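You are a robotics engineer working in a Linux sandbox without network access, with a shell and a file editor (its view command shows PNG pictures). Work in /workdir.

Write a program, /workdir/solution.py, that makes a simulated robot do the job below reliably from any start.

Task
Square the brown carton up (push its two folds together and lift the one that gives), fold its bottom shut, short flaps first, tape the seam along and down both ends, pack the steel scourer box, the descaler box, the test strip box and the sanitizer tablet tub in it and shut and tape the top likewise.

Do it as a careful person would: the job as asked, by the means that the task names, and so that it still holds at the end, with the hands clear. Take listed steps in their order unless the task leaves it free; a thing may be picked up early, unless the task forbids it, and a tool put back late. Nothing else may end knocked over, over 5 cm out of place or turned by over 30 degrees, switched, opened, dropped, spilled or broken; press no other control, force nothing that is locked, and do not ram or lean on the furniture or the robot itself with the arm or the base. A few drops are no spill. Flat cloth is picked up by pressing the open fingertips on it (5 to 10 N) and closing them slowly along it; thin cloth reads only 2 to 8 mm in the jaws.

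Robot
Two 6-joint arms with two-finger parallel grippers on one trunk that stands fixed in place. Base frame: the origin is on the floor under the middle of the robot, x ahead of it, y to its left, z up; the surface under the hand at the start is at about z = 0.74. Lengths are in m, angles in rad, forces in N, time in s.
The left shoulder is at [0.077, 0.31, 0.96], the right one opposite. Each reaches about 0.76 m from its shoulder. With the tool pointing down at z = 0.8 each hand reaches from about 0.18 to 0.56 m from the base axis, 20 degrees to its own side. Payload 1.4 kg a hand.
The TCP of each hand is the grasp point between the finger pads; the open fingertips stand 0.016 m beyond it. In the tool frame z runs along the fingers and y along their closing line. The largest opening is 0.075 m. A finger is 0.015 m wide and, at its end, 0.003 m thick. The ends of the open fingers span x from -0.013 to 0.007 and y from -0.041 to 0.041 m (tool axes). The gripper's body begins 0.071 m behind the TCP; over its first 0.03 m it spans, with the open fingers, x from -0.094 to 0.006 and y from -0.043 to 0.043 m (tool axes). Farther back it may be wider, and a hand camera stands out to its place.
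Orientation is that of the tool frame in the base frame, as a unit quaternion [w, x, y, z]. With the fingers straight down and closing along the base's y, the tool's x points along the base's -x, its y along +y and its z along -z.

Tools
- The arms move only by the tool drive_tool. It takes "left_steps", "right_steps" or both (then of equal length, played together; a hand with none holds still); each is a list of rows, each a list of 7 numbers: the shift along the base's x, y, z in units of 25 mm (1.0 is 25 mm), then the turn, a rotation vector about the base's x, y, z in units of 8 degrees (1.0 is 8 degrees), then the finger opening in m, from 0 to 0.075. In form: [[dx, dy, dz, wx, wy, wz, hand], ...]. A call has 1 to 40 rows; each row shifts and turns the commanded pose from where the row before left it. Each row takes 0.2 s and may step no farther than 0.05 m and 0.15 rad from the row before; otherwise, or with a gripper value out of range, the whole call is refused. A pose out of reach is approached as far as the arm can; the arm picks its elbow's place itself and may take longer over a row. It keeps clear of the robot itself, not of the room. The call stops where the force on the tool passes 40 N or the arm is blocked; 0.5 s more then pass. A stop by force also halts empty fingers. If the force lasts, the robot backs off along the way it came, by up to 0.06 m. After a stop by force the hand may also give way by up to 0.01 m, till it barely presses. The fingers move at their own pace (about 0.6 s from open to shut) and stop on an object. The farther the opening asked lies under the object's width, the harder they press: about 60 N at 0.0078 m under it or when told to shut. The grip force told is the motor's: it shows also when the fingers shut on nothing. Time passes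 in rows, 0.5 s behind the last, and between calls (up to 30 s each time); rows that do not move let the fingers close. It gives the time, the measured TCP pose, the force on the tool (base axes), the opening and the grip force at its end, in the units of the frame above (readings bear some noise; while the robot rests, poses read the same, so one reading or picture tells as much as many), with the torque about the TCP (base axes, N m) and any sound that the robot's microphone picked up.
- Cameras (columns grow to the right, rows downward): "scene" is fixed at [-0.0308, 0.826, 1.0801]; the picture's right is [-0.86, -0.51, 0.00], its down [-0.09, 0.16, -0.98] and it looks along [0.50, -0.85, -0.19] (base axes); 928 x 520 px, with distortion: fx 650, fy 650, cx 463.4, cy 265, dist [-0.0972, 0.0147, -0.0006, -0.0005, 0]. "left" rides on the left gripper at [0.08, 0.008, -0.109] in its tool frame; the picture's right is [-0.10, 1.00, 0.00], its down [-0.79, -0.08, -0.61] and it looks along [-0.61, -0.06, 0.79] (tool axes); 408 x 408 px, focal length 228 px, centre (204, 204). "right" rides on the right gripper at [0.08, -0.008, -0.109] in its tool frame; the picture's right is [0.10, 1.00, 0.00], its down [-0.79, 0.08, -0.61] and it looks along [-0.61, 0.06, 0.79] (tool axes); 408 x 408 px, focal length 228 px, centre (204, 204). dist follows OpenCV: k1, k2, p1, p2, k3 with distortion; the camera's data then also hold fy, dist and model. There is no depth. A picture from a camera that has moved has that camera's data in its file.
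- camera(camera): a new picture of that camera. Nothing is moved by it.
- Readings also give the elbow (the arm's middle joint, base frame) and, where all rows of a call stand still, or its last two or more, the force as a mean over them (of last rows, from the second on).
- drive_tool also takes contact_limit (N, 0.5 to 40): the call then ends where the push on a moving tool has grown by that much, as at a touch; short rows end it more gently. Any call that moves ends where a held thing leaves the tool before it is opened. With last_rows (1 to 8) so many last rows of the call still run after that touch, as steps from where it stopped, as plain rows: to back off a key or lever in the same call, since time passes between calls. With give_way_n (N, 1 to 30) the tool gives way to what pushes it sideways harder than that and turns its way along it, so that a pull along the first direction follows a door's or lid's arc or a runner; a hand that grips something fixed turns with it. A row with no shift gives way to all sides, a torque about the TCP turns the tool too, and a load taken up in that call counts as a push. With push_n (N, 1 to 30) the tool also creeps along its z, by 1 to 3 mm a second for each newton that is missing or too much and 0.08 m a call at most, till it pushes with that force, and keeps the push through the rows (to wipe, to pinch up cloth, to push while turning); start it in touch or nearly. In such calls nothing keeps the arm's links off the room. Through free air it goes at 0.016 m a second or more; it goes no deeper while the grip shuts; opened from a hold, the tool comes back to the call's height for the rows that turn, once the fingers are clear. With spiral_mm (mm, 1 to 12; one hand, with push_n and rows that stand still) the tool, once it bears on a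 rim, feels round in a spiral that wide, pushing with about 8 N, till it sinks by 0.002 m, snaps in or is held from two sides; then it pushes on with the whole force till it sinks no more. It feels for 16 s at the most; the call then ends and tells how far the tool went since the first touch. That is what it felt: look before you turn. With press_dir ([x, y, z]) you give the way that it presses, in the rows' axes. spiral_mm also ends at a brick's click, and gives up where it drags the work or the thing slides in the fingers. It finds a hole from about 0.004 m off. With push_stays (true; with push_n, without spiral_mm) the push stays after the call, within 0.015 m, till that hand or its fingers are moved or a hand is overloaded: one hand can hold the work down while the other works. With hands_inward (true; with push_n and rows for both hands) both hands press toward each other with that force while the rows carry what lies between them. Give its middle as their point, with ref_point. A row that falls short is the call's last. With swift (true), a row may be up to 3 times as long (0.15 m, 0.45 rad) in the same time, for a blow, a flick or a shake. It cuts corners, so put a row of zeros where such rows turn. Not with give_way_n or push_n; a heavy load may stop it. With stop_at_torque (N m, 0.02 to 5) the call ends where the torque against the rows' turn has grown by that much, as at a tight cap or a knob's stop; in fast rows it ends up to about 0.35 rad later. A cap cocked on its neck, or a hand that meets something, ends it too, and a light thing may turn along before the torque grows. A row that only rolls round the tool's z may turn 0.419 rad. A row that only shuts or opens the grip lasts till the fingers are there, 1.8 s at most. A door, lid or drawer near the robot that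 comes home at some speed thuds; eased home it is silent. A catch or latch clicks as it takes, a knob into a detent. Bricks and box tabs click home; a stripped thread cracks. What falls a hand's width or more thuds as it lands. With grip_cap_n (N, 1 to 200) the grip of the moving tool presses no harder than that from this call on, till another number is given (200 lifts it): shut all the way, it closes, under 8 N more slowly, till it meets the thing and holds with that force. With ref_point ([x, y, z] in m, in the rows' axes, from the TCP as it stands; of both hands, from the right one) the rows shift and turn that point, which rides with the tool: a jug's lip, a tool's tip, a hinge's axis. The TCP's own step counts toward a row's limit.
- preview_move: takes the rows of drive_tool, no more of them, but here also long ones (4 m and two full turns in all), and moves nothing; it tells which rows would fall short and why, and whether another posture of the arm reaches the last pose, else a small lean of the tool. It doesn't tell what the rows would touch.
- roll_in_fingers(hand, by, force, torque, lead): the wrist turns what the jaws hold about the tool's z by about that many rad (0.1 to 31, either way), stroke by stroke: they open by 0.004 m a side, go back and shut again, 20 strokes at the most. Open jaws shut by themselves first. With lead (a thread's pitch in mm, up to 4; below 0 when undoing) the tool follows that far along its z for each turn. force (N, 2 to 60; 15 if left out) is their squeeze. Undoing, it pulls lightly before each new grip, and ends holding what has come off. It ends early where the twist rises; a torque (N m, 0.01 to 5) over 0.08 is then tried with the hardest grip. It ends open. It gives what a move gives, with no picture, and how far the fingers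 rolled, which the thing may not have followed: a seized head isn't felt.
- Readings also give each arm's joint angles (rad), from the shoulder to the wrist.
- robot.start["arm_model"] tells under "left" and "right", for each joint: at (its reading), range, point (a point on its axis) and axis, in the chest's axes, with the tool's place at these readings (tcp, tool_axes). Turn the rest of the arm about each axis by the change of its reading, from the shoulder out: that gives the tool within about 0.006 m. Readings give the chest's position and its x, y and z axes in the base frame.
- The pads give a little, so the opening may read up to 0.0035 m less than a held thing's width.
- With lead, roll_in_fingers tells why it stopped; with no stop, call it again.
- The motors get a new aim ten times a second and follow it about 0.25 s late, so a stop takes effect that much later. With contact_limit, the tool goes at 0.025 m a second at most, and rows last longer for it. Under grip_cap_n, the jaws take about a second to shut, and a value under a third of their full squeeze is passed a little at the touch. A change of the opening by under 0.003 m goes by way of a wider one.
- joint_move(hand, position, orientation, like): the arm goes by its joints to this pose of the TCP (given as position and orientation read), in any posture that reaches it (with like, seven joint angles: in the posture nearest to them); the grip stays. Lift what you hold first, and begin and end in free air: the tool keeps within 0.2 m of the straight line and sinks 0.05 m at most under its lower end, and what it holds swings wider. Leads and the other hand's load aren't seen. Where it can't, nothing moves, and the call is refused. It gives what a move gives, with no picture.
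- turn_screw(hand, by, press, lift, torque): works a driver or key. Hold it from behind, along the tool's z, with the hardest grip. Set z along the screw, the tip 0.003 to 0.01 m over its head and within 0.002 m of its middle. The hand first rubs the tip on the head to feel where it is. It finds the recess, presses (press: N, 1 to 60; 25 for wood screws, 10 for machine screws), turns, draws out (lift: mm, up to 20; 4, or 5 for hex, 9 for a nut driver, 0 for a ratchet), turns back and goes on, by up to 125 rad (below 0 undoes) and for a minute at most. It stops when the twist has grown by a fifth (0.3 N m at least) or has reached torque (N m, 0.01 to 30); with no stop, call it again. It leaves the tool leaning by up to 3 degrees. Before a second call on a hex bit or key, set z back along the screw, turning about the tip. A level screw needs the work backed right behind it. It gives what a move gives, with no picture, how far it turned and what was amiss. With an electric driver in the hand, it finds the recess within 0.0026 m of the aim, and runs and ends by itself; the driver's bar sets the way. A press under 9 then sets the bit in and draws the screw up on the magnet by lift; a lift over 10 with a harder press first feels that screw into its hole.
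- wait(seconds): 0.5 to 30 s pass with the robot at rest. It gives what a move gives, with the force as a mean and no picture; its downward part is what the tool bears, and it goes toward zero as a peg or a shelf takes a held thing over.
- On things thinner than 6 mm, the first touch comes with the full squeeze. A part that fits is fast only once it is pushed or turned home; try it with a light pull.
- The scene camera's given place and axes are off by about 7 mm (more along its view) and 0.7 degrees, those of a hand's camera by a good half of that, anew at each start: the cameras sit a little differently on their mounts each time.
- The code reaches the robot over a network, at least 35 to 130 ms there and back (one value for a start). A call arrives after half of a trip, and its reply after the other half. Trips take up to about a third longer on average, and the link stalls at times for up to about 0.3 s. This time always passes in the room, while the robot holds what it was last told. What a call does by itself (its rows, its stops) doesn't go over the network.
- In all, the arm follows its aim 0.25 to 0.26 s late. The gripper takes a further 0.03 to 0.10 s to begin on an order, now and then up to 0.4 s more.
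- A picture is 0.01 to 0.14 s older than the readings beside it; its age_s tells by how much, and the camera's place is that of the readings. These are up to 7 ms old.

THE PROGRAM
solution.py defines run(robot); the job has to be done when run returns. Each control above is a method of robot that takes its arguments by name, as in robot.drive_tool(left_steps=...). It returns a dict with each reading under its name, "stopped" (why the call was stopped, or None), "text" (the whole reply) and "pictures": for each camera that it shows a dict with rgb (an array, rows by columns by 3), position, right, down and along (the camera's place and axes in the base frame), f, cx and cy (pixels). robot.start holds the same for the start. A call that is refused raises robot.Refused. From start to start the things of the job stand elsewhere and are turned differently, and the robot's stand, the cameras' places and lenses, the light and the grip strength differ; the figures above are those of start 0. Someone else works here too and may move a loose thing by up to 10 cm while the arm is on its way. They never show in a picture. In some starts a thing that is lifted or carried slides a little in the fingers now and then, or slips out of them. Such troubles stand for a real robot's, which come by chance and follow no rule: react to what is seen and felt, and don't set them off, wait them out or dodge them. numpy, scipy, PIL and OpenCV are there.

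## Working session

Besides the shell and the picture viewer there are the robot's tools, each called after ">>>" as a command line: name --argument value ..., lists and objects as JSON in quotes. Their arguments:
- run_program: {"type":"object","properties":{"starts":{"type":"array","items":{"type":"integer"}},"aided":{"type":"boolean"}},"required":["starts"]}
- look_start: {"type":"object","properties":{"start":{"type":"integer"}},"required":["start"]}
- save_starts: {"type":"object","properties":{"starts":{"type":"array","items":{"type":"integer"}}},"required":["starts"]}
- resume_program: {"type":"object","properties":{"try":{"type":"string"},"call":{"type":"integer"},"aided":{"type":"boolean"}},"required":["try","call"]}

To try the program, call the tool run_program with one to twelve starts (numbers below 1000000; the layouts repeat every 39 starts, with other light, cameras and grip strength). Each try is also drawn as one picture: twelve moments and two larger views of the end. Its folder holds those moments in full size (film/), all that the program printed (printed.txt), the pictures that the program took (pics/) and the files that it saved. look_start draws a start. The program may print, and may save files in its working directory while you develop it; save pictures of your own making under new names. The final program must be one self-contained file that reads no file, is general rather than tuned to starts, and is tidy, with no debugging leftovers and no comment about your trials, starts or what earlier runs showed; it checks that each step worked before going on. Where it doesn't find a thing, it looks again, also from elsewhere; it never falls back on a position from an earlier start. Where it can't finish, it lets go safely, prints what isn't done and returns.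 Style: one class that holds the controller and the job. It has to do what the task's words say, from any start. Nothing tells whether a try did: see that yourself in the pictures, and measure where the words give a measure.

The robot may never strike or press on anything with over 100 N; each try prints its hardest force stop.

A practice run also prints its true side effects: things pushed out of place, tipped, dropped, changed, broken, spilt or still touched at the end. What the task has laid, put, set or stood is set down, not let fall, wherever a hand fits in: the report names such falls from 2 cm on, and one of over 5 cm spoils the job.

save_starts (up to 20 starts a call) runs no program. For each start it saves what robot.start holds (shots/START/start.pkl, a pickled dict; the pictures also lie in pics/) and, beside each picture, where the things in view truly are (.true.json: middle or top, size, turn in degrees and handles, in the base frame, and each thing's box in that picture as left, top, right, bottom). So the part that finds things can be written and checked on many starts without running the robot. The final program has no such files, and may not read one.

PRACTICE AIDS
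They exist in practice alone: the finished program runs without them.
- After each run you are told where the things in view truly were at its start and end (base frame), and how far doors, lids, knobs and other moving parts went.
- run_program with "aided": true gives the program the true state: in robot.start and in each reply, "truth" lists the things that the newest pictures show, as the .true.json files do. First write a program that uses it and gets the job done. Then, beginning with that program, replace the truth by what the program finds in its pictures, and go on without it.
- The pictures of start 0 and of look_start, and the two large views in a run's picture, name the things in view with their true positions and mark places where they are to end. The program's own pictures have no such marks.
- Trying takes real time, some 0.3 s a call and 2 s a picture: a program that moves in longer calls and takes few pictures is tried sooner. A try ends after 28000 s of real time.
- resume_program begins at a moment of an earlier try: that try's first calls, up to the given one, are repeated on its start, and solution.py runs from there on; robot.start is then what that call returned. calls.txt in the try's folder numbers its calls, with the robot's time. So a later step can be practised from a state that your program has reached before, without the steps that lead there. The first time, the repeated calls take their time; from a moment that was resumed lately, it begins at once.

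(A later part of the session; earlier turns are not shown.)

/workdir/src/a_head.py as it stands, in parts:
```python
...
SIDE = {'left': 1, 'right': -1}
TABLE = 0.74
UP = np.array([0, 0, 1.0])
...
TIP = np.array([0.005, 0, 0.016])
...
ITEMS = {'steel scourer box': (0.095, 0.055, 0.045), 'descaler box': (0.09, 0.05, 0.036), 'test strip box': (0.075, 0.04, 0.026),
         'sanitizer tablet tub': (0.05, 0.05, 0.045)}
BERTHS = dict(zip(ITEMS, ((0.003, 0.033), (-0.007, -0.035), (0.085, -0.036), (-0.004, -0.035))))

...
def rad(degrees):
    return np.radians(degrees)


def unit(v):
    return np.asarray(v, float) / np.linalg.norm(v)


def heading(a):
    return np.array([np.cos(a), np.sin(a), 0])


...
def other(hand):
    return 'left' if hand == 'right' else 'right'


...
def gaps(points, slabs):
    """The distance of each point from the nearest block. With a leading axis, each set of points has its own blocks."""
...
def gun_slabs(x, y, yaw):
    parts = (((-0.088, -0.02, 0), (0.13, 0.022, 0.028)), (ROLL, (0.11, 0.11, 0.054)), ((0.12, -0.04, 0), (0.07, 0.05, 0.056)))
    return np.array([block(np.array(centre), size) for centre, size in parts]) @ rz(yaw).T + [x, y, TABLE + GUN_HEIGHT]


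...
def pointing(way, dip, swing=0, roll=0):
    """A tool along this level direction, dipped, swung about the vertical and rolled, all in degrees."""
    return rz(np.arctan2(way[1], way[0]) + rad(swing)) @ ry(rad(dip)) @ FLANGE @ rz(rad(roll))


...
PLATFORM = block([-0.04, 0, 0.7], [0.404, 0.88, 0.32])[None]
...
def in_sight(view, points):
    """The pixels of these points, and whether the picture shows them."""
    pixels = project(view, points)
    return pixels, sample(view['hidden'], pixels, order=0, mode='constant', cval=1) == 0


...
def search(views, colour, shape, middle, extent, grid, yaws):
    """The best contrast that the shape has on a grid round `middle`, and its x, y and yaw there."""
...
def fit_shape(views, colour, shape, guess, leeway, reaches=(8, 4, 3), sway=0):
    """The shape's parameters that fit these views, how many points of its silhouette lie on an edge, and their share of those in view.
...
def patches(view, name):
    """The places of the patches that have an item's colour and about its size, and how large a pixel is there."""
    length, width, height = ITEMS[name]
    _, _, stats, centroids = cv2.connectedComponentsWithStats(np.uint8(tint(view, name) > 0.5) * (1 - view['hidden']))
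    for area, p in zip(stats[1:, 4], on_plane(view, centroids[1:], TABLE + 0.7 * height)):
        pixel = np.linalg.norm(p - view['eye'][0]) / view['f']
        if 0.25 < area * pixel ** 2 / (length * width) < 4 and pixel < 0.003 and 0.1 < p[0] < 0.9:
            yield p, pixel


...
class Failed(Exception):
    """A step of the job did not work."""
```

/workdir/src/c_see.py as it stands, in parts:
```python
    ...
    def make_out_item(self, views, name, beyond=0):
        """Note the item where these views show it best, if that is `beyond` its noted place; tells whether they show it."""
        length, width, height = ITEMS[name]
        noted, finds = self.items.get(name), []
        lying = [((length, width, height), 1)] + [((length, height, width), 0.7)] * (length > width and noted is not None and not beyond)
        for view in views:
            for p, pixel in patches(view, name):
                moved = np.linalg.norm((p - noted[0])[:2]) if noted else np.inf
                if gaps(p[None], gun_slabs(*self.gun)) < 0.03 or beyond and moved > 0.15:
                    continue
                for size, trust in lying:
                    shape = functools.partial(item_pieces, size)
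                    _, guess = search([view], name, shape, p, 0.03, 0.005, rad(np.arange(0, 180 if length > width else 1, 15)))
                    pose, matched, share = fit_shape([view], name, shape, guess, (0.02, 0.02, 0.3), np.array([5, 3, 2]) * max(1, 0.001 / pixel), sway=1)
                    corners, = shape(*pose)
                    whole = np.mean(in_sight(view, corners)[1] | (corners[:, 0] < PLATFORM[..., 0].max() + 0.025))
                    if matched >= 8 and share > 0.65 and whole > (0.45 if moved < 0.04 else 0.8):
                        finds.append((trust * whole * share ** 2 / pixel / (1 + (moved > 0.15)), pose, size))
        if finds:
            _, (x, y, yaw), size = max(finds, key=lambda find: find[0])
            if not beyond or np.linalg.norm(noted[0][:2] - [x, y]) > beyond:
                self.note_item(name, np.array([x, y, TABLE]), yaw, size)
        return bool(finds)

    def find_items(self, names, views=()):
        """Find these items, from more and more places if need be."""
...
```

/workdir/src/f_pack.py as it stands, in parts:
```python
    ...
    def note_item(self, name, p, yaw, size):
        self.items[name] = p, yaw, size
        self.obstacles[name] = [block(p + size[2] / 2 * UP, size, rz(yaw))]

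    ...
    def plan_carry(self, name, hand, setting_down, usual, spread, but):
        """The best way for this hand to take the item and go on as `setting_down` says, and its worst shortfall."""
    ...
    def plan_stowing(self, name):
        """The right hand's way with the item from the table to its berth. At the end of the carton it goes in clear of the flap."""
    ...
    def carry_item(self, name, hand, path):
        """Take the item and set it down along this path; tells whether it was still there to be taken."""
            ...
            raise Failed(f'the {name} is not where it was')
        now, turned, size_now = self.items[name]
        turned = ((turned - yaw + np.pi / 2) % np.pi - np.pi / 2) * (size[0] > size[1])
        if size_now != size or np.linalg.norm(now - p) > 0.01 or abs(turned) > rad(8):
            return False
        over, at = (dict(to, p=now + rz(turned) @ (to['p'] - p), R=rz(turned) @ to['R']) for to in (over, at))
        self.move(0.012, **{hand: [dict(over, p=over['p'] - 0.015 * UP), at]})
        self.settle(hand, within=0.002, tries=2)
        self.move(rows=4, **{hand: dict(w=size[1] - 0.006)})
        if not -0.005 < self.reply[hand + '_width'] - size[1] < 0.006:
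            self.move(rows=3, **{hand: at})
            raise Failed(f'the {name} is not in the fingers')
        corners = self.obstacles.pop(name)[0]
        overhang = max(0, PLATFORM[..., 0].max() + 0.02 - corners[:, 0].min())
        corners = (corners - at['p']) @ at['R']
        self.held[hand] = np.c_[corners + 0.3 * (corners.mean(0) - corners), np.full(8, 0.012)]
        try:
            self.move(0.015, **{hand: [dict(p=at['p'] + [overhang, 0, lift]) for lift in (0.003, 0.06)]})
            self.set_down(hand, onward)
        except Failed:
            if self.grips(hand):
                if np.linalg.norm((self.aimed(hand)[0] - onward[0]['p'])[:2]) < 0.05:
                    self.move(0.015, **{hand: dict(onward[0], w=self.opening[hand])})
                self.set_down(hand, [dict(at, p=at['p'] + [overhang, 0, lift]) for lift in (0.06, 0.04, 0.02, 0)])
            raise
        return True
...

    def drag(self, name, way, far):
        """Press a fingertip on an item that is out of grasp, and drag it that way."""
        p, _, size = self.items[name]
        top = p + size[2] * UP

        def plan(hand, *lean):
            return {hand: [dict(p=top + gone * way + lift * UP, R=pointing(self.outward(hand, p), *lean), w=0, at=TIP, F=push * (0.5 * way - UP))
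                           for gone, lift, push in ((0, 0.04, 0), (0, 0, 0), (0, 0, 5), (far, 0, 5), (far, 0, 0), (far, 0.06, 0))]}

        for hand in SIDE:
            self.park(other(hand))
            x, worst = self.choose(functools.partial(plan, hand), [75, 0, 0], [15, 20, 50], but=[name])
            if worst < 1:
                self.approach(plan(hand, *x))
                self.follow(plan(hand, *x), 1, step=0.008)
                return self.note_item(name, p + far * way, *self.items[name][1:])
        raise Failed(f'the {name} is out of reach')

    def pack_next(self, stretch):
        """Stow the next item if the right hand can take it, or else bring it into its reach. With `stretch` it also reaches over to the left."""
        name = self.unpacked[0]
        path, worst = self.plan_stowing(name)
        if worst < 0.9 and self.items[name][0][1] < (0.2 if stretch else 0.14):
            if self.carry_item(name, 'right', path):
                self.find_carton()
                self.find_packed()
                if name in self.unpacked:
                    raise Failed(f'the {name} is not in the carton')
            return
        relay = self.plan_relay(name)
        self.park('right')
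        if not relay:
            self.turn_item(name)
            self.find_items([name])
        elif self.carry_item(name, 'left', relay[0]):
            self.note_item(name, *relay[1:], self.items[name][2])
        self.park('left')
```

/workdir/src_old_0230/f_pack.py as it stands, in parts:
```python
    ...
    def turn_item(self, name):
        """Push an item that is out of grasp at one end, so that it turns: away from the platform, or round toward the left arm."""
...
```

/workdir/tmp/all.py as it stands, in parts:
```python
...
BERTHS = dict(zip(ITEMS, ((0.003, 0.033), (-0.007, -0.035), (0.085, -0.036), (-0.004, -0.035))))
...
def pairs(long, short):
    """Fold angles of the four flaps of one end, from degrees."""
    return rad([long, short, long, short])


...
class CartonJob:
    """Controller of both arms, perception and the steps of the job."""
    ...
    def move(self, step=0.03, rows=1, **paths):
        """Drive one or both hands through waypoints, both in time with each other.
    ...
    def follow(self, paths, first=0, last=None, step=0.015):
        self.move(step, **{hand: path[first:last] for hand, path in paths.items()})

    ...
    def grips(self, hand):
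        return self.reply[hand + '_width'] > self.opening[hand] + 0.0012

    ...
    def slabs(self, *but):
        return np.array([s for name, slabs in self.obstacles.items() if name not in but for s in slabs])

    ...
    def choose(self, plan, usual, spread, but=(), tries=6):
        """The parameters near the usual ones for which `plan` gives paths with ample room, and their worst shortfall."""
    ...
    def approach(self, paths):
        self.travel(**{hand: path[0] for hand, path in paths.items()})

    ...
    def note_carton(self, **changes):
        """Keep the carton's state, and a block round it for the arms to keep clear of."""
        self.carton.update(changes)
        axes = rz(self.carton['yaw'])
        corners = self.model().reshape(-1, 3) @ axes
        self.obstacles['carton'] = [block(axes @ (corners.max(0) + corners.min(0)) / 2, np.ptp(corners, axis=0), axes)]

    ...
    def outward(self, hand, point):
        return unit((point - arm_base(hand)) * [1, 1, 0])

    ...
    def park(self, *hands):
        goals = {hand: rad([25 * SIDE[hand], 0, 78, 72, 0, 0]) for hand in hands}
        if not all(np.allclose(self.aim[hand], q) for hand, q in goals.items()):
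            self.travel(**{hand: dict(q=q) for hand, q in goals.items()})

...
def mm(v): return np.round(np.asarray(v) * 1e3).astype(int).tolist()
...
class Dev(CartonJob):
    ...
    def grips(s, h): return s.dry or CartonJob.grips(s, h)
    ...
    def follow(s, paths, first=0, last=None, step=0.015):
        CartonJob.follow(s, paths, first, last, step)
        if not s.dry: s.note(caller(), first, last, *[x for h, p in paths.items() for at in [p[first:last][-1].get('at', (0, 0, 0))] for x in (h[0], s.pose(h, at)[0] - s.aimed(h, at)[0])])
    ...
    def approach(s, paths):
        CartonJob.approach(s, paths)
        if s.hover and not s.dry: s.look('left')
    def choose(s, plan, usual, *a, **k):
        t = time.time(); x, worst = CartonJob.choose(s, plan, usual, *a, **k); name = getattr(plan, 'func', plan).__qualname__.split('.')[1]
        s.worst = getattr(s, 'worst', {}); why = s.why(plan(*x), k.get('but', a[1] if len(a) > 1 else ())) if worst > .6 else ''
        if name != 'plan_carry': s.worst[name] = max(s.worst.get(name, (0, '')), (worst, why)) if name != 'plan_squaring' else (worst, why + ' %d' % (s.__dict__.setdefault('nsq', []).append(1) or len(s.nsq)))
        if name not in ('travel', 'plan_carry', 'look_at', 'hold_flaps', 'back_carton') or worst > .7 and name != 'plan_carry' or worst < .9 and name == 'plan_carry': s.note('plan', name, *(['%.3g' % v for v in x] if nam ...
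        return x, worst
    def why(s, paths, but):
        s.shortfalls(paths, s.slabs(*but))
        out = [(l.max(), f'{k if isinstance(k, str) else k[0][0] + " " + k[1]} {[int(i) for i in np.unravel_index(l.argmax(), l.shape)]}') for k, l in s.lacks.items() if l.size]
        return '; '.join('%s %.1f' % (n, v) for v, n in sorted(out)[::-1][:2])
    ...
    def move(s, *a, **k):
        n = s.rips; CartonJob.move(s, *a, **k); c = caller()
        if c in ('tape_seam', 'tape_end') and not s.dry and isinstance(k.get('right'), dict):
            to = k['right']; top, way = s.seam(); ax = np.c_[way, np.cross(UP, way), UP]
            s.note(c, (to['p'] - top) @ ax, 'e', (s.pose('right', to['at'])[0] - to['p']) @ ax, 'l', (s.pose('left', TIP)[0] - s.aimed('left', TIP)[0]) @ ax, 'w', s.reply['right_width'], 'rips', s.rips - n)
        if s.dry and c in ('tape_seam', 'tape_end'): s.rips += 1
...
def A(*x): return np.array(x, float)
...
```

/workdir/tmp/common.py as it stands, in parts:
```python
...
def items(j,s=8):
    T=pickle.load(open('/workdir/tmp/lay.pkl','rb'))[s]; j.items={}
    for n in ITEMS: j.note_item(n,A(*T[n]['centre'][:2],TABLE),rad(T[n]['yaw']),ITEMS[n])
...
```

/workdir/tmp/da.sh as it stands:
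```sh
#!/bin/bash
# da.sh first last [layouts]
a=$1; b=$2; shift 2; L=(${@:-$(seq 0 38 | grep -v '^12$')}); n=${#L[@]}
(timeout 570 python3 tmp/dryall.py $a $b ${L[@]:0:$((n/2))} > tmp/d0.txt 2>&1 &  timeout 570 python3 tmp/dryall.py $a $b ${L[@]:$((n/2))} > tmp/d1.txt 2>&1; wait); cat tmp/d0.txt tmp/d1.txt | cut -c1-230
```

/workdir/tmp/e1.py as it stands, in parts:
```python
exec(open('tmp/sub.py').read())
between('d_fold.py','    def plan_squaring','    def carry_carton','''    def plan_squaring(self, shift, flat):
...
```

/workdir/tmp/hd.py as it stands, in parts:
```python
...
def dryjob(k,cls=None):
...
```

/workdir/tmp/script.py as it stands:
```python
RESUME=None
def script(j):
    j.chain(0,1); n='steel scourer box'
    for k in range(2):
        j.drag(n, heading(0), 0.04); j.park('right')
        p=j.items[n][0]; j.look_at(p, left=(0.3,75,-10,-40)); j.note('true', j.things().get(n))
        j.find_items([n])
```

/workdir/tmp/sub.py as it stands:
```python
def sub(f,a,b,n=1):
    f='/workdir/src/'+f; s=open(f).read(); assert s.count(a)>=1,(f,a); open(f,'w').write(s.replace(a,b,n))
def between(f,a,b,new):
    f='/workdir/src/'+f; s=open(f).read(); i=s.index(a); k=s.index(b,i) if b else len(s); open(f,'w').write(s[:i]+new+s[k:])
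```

View /workdir/tmp/o.png

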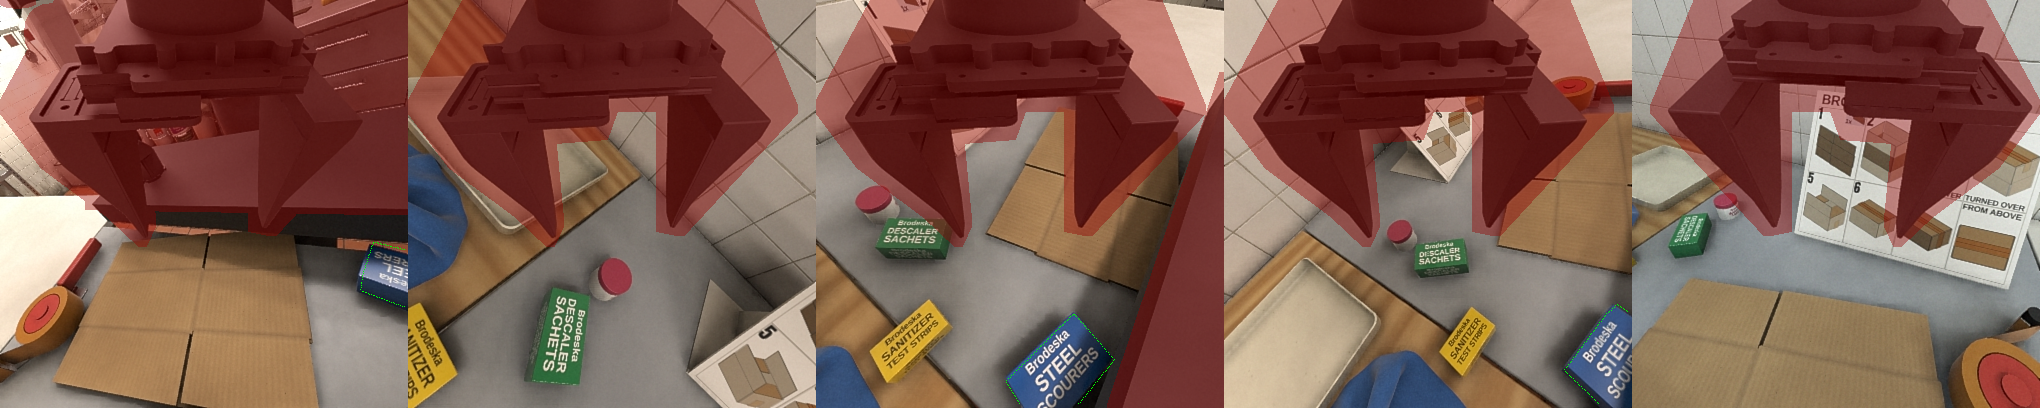

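```bash
cd /workdir
cat > tmp/e.py <<'E'
exec(open('tmp/sub.py').read())
between('f_pack.py','    def drag','    def pack_next','''    def drag(self, name, shift):
        """Press a fingertip on an item and drag it by that much."""
        p, yaw, size = self.items[name]
        top = p + min(size) * UP

        def plan(hand, *lean):
            return {hand: [dict(p=top + gone * shift + lift * UP, R=pointing(self.outward(hand, p), *lean), w=0, at=TIP, F=push * (0.4 * unit(shift) - UP))
                           for gone, lift, push in ((0, 0.05, 0), (0, 0, 0), (0, 0, 5.5), (1, 0, 5.5), (1, 0, 0), (1, 0.06, 0))]}

        for hand in SIDE:
            self.park(other(hand))
            lean, worst = self.choose(functools.partial(plan, hand), [70, 0, 0], [18, 20, 50], but=[name])
            if worst < 1:
                self.approach(plan(hand, *lean))
                self.follow(plan(hand, *lean), 1, step=0.008)
                self.note_item(name, p + shift, yaw, size)
                return self.find_items([name])
        raise Failed(f'the {name} is out of reach')

    def free_item(self, name):
        """Drag an item that is out of grasp to a place nearby where a hand can take it."""
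        p, yaw, size = self.items[name]
        nearest, things = self.obstacles[name][0][:, 0].min(), self.slabs(name, 'table', 'platform')
        spine = p + np.outer([-0.5, 0, 0.5], (size[0] - size[1]) * heading(yaw)) + 0.02 * UP

        def cost(shift):
            room = min(gaps(spine + gone * shift, things).min() for gone in (0.5, 1)) - size[1] / 2
            return np.linalg.norm(shift) + 0.7 * np.linalg.norm(p + shift - [0.3, 0.03, TABLE]) + 4 * max(0, 0.008 - room)

        for shift in sorted((far * heading(a) for far in (0.04, 0.06, 0.08, 0.11) for a in rad(np.arange(0, 360, 20))), key=cost):
            if nearest + shift[0] > max(CLEAR_OF_PLATFORM + 0.012, self.edge + 0.01):
                self.note_item(name, p + shift, yaw, size)
                free = any(self.plan_carry(name, hand, lambda *_: [], [], [12], [])[1] < 0.5 for hand in SIDE)
                self.note_item(name, p, yaw, size)
                if free:
                    return self.drag(name, shift)
        raise Failed(f'there is no room to take the {name}')

''')
between('f_pack.py','        name = self.unpacked[0]\n','            if self.carry_item(name, \'right\'','''        name = self.unpacked[0]
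        if self.obstacles[name][0][:, 0].min() < CLEAR_OF_PLATFORM:
            return self.free_item(name)
        path, worst = self.plan_stowing(name)
        if worst < 0.9 and self.items[name][0][1] < (0.2 if stretch else 0.14):
''')
sub('f_pack.py','''            self.turn_item(name)
            self.find_items([name])
''','''            self.free_item(name)
''')
sub('f_pack.py','''        if not -0.005 < self.reply[hand + '_width'] - size[1] < 0.006:
            self.move(rows=3, **{hand: at})
''','''        misfit, other_way = self.reply[hand + '_width'] + 0.001 - np.array(size[1:])
        if abs(misfit) > 0.005:
            self.move(rows=3, **{hand: at})
            if abs(other_way) < 0.005 and size[0] > size[1]:
                self.note_item(name, now, yaw + turned, (size[0], size[2], size[1]))
''')
sub('f_pack.py',"self.move(rows=4, **{hand: dict(w=size[1] - 0.006)})","""self.move(rows=4, **{hand: dict(w=size[1] - 0.006)})
        if not self.grips(hand):
            self.move(rows=3, **{hand: dict(w=size[2] - 0.006)})""")
between('f_pack.py',"        corners = self.obstacles.pop(name)[0]","        self.held[hand] =","        corners = (self.obstacles.pop(name)[0] - at['p']) @ at['R']\n")
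sub('f_pack.py',"self.move(0.015, **{hand: [dict(p=at['p'] + [overhang, 0, lift]) for lift in (0.003, 0.06)]})","self.move(0.015, **{hand: dict(p=over['p'])})")
sub('f_pack.py',"at['p'] + [overhang, 0, lift]","at['p'] + lift * UP")
between('c_see.py',"        lying = [((length","        if finds:",'''        size = noted[2] if noted else ITEMS[name]
        for view in views:
            for p, pixel in patches(view, name):
                moved = np.linalg.norm((p - noted[0])[:2]) if noted else np.inf
                if gaps(p[None], self.obstacles.get('gun', PLATFORM)) < 0.03 * (moved > 0.04) or beyond and moved > 0.15:
                    continue
                shape = functools.partial(item_pieces, size)
                guesses = [(1, search([view], name, shape, p, 0.03, 0.005, rad(np.arange(0, 180 if length > width else 1, 15)))[1])]
                for trust, guess in guesses + [(1.2, np.r_[noted[0][:2], noted[1]])] if moved < 0.04 else guesses:
                    pose, matched, share = fit_shape([view], name, shape, guess, (0.02, 0.02, 0.3), np.array([5, 3, 2]) * max(1, 0.001 / pixel), sway=1)
                    corners, = shape(*pose)
                    whole = np.mean(in_sight(view, corners)[1] | (corners[:, 0] < PLATFORM[..., 0].max() + 0.025))
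                    if matched >= 8 and share > (0.55 if moved < 0.04 else 0.65) and whole > (0.45 if moved < 0.04 else 0.7):
                        finds.append((trust * whole * share ** 2 / pixel / (1 + (moved > 0.15)), pose))
''')
sub('c_see.py',"_, (x, y, yaw), size = max(finds","_, (x, y, yaw) = max(finds")
sub('c_see.py',"        length, width, height = ITEMS[name]\n        noted","        length, width, _ = ITEMS[name]\n        noted")
E
python3 tmp/e.py; grep -n -B2 -A3 '^PLATFORM' src/a_head.py; sed -n '/def make_out_item/,/def find_items/p' src/c_see.py; cat tmp/dryall.py; ls tmp/*.py tmp/*.sh
```

```text
286-
287-
288:PLATFORM = block([-0.04, 0, 0.7], [0.404, 0.88, 0.32])[None]
289-MAST = np.array([(-0.04, 0, z) for z in np.arange(0.88, 1.3, 0.04)])
290-
291-# How the right hand may hold the gun: the point on the handle and the tool's orientation, in the gun's axes.
    def make_out_item(self, views, name, beyond=0):
        """Note the item where these views show it best, if that is `beyond` its noted place; tells whether they show it."""
        length, width, _ = ITEMS[name]
        noted, finds = self.items.get(name), []
        size = noted[2] if noted else ITEMS[name]
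        for view in views:
            for p, pixel in patches(view, name):
                moved = np.linalg.norm((p - noted[0])[:2]) if noted else np.inf
                if gaps(p[None], self.obstacles.get('gun', PLATFORM)) < 0.03 * (moved > 0.04) or beyond and moved > 0.15:
                    continue
                shape = functools.partial(item_pieces, size)
                guesses = [(1, search([view], name, shape, p, 0.03, 0.005, rad(np.arange(0, 180 if length > width else 1, 15)))[1])]
                for trust, guess in guesses + [(1.2, np.r_[noted[0][:2], noted[1]])] if moved < 0.04 else guesses:
                    pose, matched, share = fit_shape([view], name, shape, guess, (0.02, 0.02, 0.3), np.array([5, 3, 2]) * max(1, 0.001 / pixel), sway=1)
                    corners, = shape(*pose)
                    whole = np.mean(in_sight(view, corners)[1] | (corners[:, 0] < PLATFORM[..., 0].max() + 0.025))
                    if matched >= 8 and share > (0.55 if moved < 0.04 else 0.65) and whole > (0.45 if moved < 0.04 else 0.7):
                        finds.append((trust * whole * share ** 2 / pixel / (1 + (moved > 0.15)), pose))
        if finds:
            _, (x, y, yaw) = max(finds, key=lambda find: find[0])
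            if not beyond or np.linalg.norm(noted[0][:2] - [x, y]) > beyond:
                self.note_item(name, np.array([x, y, TABLE]), yaw, size)
        return bool(finds)

    def find_items(self, names, views=()):
exec(open('/workdir/tmp/hd.py').read())
# dryall.py first last layouts...
first,last=map(int,sys.argv[1:3]); ks=list(map(int,sys.argv[3:]))
if len(ks)==1: LOG=sys.stdout
def shows_tape(views,points,across): return np.ones(len(points),bool)
class D(Dev):
    def look_at(s,*a,**k):
        try: return Dev.look_at(s,*a,**k)
        except Failed: print('(no look',k,end=') '); raise
    def attempt(s,step,*a):
        try: step(*a)
        except Failed:
            if step.__name__!='stand_up' or getattr(s,'once',0): raise
            s.once=1; print('(carry)',end=' '); return False
        return True
    def shift_ahead(s): x=Dev.shift_ahead(s); print('shift',mm(x),end=' '); return x
    def shove(s,hand,name,edge,way,far):
        Dev.shove(s,hand,name,edge,way,far); print('(shove',hand,name[:4],dg(np.arctan2(way[1],way[0])),end=') ')
        if name=='gun': s.note_gun(s.gun+far*way); return
        p,yaw,sz=s.items[name]; r=(edge-p)*[1,1,0]; t=np.sign(np.cross(r,way)[2])*rad(40); c=edge+far*way-rz(t)@r; s.note_item(name,A(*c[:2],TABLE),yaw+t,sz); print(mm(c[:2]),dg(yaw+t),end=' ')
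for k in ks:
    j=dryjob(k,D); t=time.time(); j.worst={}; print(k,end=' ')
    try:
        if first>2:
            j.chain(1,2); j.squared=True; x,y,yaw=j.spot(WORK_SPOT); j.note_carton(x=x,y=y,yaw=yaw,corner=np.pi/2,roll=-np.pi if first<7 else -2*np.pi,bottom=pairs(0,0) if first<5 else pairs(90,90))
            if first==6: j.note_carton(roll=-np.pi)
            if first>7: j.unpacked=[]; [j.obstacles.pop(n) for n in ITEMS]
        if os.environ.get('OFF'): j.note_carton(x=j.carton['x']+.055,y=j.carton['y']+.02,yaw=j.carton['yaw']+.1)
        j.chain(first,last); out='ok'
    except Failed as e: out=f'FAIL {j.stage}: {e} '+str([f.name for f in traceback.extract_tb(e.__traceback__)][2:])
    print(out,'spot',mm([j.carton['x'],j.carton['y']]),dg(j.carton['yaw']),'%.0fs sim %.0f'%(time.time()-t,j.robot.t),*[f'| {n} {w:.1f} {y}' for n,(w,y) in j.worst.items() if w>.7],flush=True)
tmp/all.py
tmp/cal.py
tmp/cal2.py
tmp/cal3.py
tmp/cal4.py
tmp/cal5.py
tmp/cal6.py
tmp/cal7.py
tmp/col.py
tmp/col2.py
tmp/common.py
tmp/common_old.py
tmp/d_fold_2020.py
tmp/da.sh
tmp/dryall.py
tmp/ds.py
tmp/e.py
tmp/e1.py
tmp/g.py
tmp/geo.py
tmp/geo2.py
tmp/hd.py
tmp/k.py
tmp/k2.py
tmp/lays.py
tmp/packstat.py
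tmp/per1.py
tmp/pl.py
tmp/probe.py
tmp/q.py
tmp/s1.py
tmp/s2.py
tmp/s3.py
tmp/s9.py
tmp/s9b.py
tmp/s9c.py
tmp/script.py
tmp/script0.py
tmp/sub.py
tmp/t1.py
tmp/t10.py
tmp/t11.py
tmp/t2.py
tmp/t3.py
tmp/t4.py
tmp/t5.py
tmp/t6.py
tmp/t6.sh
tmp/t6r.py
tmp/t7.py
tmp/t8.py
tmp/t9.py
tmp/tab.py
tmp/tab2.py
tmp/tips.py
tmp/v1.py
tmp/v2.py
tmp/v3.py
tmp/v4.py
tmp/views.py
tmp/vm.py
tmp/x.py
```

```bash
cd /workdir; cat > tmp/e.py <<'E'
exec(open('tmp/sub.py').read())
sub('c_see.py',"gaps(p[None], self.obstacles.get('gun', PLATFORM)) < 0.03 * (moved > 0.04) or","gaps(p[None], gun_slabs(*self.gun)) < 0.03 or")
sub('a_head.py',"MAST = np","CLEAR_OF_PLATFORM = 0.197\nMAST = np")
s=open('tmp/dryall.py').read()
i=s.index('    def shove'); k=s.index('for k in ks')
s=s[:i]+"    def drag(s,name,shift): print('(drag',name[:4],mm(s.items[name][0][:2]),mm(shift[:2]),end=') '); Dev.drag(s,name,shift)\n"+s[k:]
s=s.replace("step.__name__!='stand_up' or","1 or")
open('tmp/dryall.py','w').write(s)
E
python3 tmp/e.py; time tmp/da.sh 7 8 | cut -c1-170
```

```text
0 (drag desc [610, 111] [-38, -14]) (drag desc [572, 97] [-31, -26]) (drag desc [542, 72] [-7, -39]) (drag desc [535, 32] [-31, -26]) (drag desc [504, 7] [-38, -14]) (dra
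1 (drag desc [411, 77] [-38, -14]) (drag desc [373, 63] [-38, -14]) (drag desc [336, 50] [-38, -14]) (drag desc [298, 36] [7, -39]) (drag desc [305, -3] [-7, 39]) (drag d
2 (drag stee [227, 22] [31, 26]) (drag desc [350, 25] [-40, 0]) (drag desc [310, 25] [-38, 14]) (drag desc [272, 39] [38, -14]) (drag desc [310, 25] [-38, 14]) (drag desc
3 (drag stee [192, 40] [80, 0]) (drag desc [370, 12] [-38, 14]) (drag desc [332, 26] [-40, 0]) (drag desc [292, 26] [38, 14]) (drag desc [330, 39] [-38, -14]) (drag desc 
4 (drag desc [469, 84] [-38, -14]) (drag desc [431, 70] [-38, -14]) (drag desc [394, 57] [-38, -14]) (drag desc [356, 43] [-38, -14]) (drag desc [319, 29] [-40, 0]) (drag
20 (drag desc [530, 88] [-31, -26]) (drag desc [499, 62] [-7, -39]) (drag desc [492, 23] [-38, -14]) (drag desc [455, 9] [-40, 0]) (drag desc [415, 9] [-40, 0]) (drag des
21 (drag desc [396, 151] [-20, -35]) (drag desc [376, 116] [-31, -26]) (drag desc [345, 91] [-20, -35]) (drag desc [325, 56] [-31, -26]) (drag desc [295, 30] [40, 0]) (dr
22 (drag stee [200, 161] [61, -51]) (drag desc [452, 145] [-31, -26]) (drag desc [421, 119] [-31, -26]) (drag desc [391, 94] [-31, -26]) (drag desc [360, 68] [-31, -26]) 
23 (drag desc [520, 99] [-38, -14]) (drag desc [482, 85] [-7, -39]) (drag desc [475, 46] [-31, -26]) (drag desc [445, 20] [-40, 0]) (drag desc [405, 20] [-40, 0]) (drag d
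24 (drag desc [408, 131] [-31, -26]) (drag desc [377, 105] [-31, -26]) (drag desc [347, 80] [-31, -26]) (drag desc [316, 54] [-20, -35]) (drag desc [296, 19] [20, 35]) (d
real	9m30.025s
user	17m54.604s
sys	0m0.311s
```

```bash
cd /workdir; sed -i 's/timeout 570/timeout ${TO:-150}/g' tmp/da.sh; cat > tmp/t10.py <<'E'
exec(open('/workdir/tmp/ds.py').read())
class D(Dev):
    def choose(s,plan,*a,**k):
        x,w=CartonJob.choose(s,plan,*a,**k); print('   ',np.round(x,1),'%.2f'%w,s.why(plan(*x),k['but'])); return x,w
j=dryjob(4,D); j.squared=True; j.note_carton(x=.39,y=-.2,yaw=-1.3,corner=np.pi/2,roll=-2*np.pi,bottom=pairs(90,90))
for n in ITEMS: j.obstacles.pop(n)
for n in ITEMS:
    j.note_item(n,A(.3,.03,TABLE),.8,ITEMS[n]); print(n); j.plan_stowing(n); j.obstacles.pop(n)
n='descaler box'; j.note_item(n,A(.3,.03,TABLE),.8,ITEMS[n])
for b in ((-.007,-.027),(.005,-.035),(.005,-.027)): BERTHS[n]=b; print(b); j.plan_stowing(n)
E
timeout 60 python3 tmp/t10.py
```

```text
steel scourer box
    [ 3.8  0.2 -0.   0.   4.6 16.6  2. ] 0.13 r things [6, 41] 0.1; r joints [2, 3] 0.0
descaler box
    [  2.9   0.4   0.   -0.   -3.  -11.4   2.1] 1.09 r things [5, 41] 1.1; r joints [2, 3] 0.4
test strip box
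    [41.5 -0.1  7.2  0.7 -1.5 -9.2 -2.8] 0.72 r things [3, 18] 0.7; r joints [2, 3] 0.3
sanitizer tablet tub
    [ -0.9   0.    0.    0.   -1.1 -13.5   2.7] 0.78 r things [6, 41] 0.8; r joints [2, 3] 0.3
(-0.007, -0.027)
    [ 0.9  0.3  0.  -0.  -1.2 -5.6  2.4] 0.68 r things [5, 41] 0.7; r joints [2, 3] 0.1
(0.005, -0.035)
    [  6.    0.3   0.   -0.   -2.7 -11.2   1.8] 1.09 r things [5, 41] 1.1; r joints [2, 3] 0.3
(0.005, -0.027)
    [ 4.9  0.2 -0.  -0.  -0.8 -5.3  1.9] 0.66 r things [6, 41] 0.7; r joints [2, 3] 0.1
```

```bash
cd /workdir; sed -i 's/((0.003, 0.033), (-0.007, -0.035), (0.085, -0.036), (-0.004, -0.035))/((0.003, 0.039), (-0.007, -0.028), (0.085, -0.033), (-0.004, -0.029))/' src/a_head.py; sed -i '$d' tmp/t10.py; timeout 60 python3 tmp/t10.py;  TO=100 tmp/da.sh 7 8 2 3 14 17 22 0 5 9 29 37 | cut -c1-170
```

```text
steel scourer box
    [ 6.9  0.4  0.   0.   8.1 18.   1.7] 0.29 r things [4, 7] 0.3; r joints [2, 3] -0.5
descaler box
    [ 1.2  0.3 -0.   0.  -1.3 -6.3  2.4] 0.73 r things [5, 41] 0.7; r joints [2, 3] 0.1
test strip box
    [41.9 -0.   7.2  0.7 -0.7 -7.  -2.8] 0.59 r things [3, 18] 0.6; r joints [2, 3] 0.2
sanitizer tablet tub
    [-1.4  0.   0.  -0.   1.2 -9.   2.8] 0.43 r things [6, 41] 0.4; r joints [2, 3] 0.0
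2 (drag stee [227, 22] [31, 26]) ok spot [390, -200] -74 5s sim 171
3 (drag stee [192, 40] [80, 0]) ok spot [390, -200] -74 7s sim 208
14 (drag stee [206, 98] [40, -69]) ok spot [382, -216] -74 12s sim 200
17 (drag stee [211, 147] [38, -14]) ok spot [390, -200] -74 11s sim 240
22 (drag stee [200, 161] [61, -51]) ok spot [386, -200] -75 18s sim 262
0 ok spot [399, -200] -74 13s sim 219
5 ok spot [396, -181] -78 24s sim 281
9 (drag desc [714, 29] [-40, 0]) ok spot [390, -200] -74 15s sim 233
29 ok spot [399, -200] -74 13s sim 222
37 ok spot [390, -200] -74 20s sim 279
```

```bash
cd /workdir && wc -l src/*.py && cat b.sh && cat tmp/da.sh
```

```text
   525 src/a_head.py
   192 src/b_ctl.py
   101 src/b_plan.py
   249 src/c_see.py
   334 src/d_fold.py
   177 src/e_tape.py
   189 src/f_pack.py
   130 src/g_job.py
   134 src/z_dev.py
  2031 total
#!/bin/bash
# ./b.sh <<E (RESUME=..., def script(j)) E  -> solution.py
cat > tmp/script.py; cat src/[a-z]_*.py tmp/script.py > solution.py; python3 -m py_compile solution.py
#!/bin/bash
# da.sh first last [layouts]
a=$1; b=$2; shift 2; L=(${@:-$(seq 0 38 | grep -v '^12$')}); n=${#L[@]}
(timeout ${TO:-150} python3 tmp/dryall.py $a $b ${L[@]:0:$((n/2))} > tmp/d0.txt 2>&1 &  timeout ${TO:-150} python3 tmp/dryall.py $a $b ${L[@]:$((n/2))} > tmp/d1.txt 2>&1; wait); cat tmp/d0.txt tmp/d1.txt | cut -c1-230
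```

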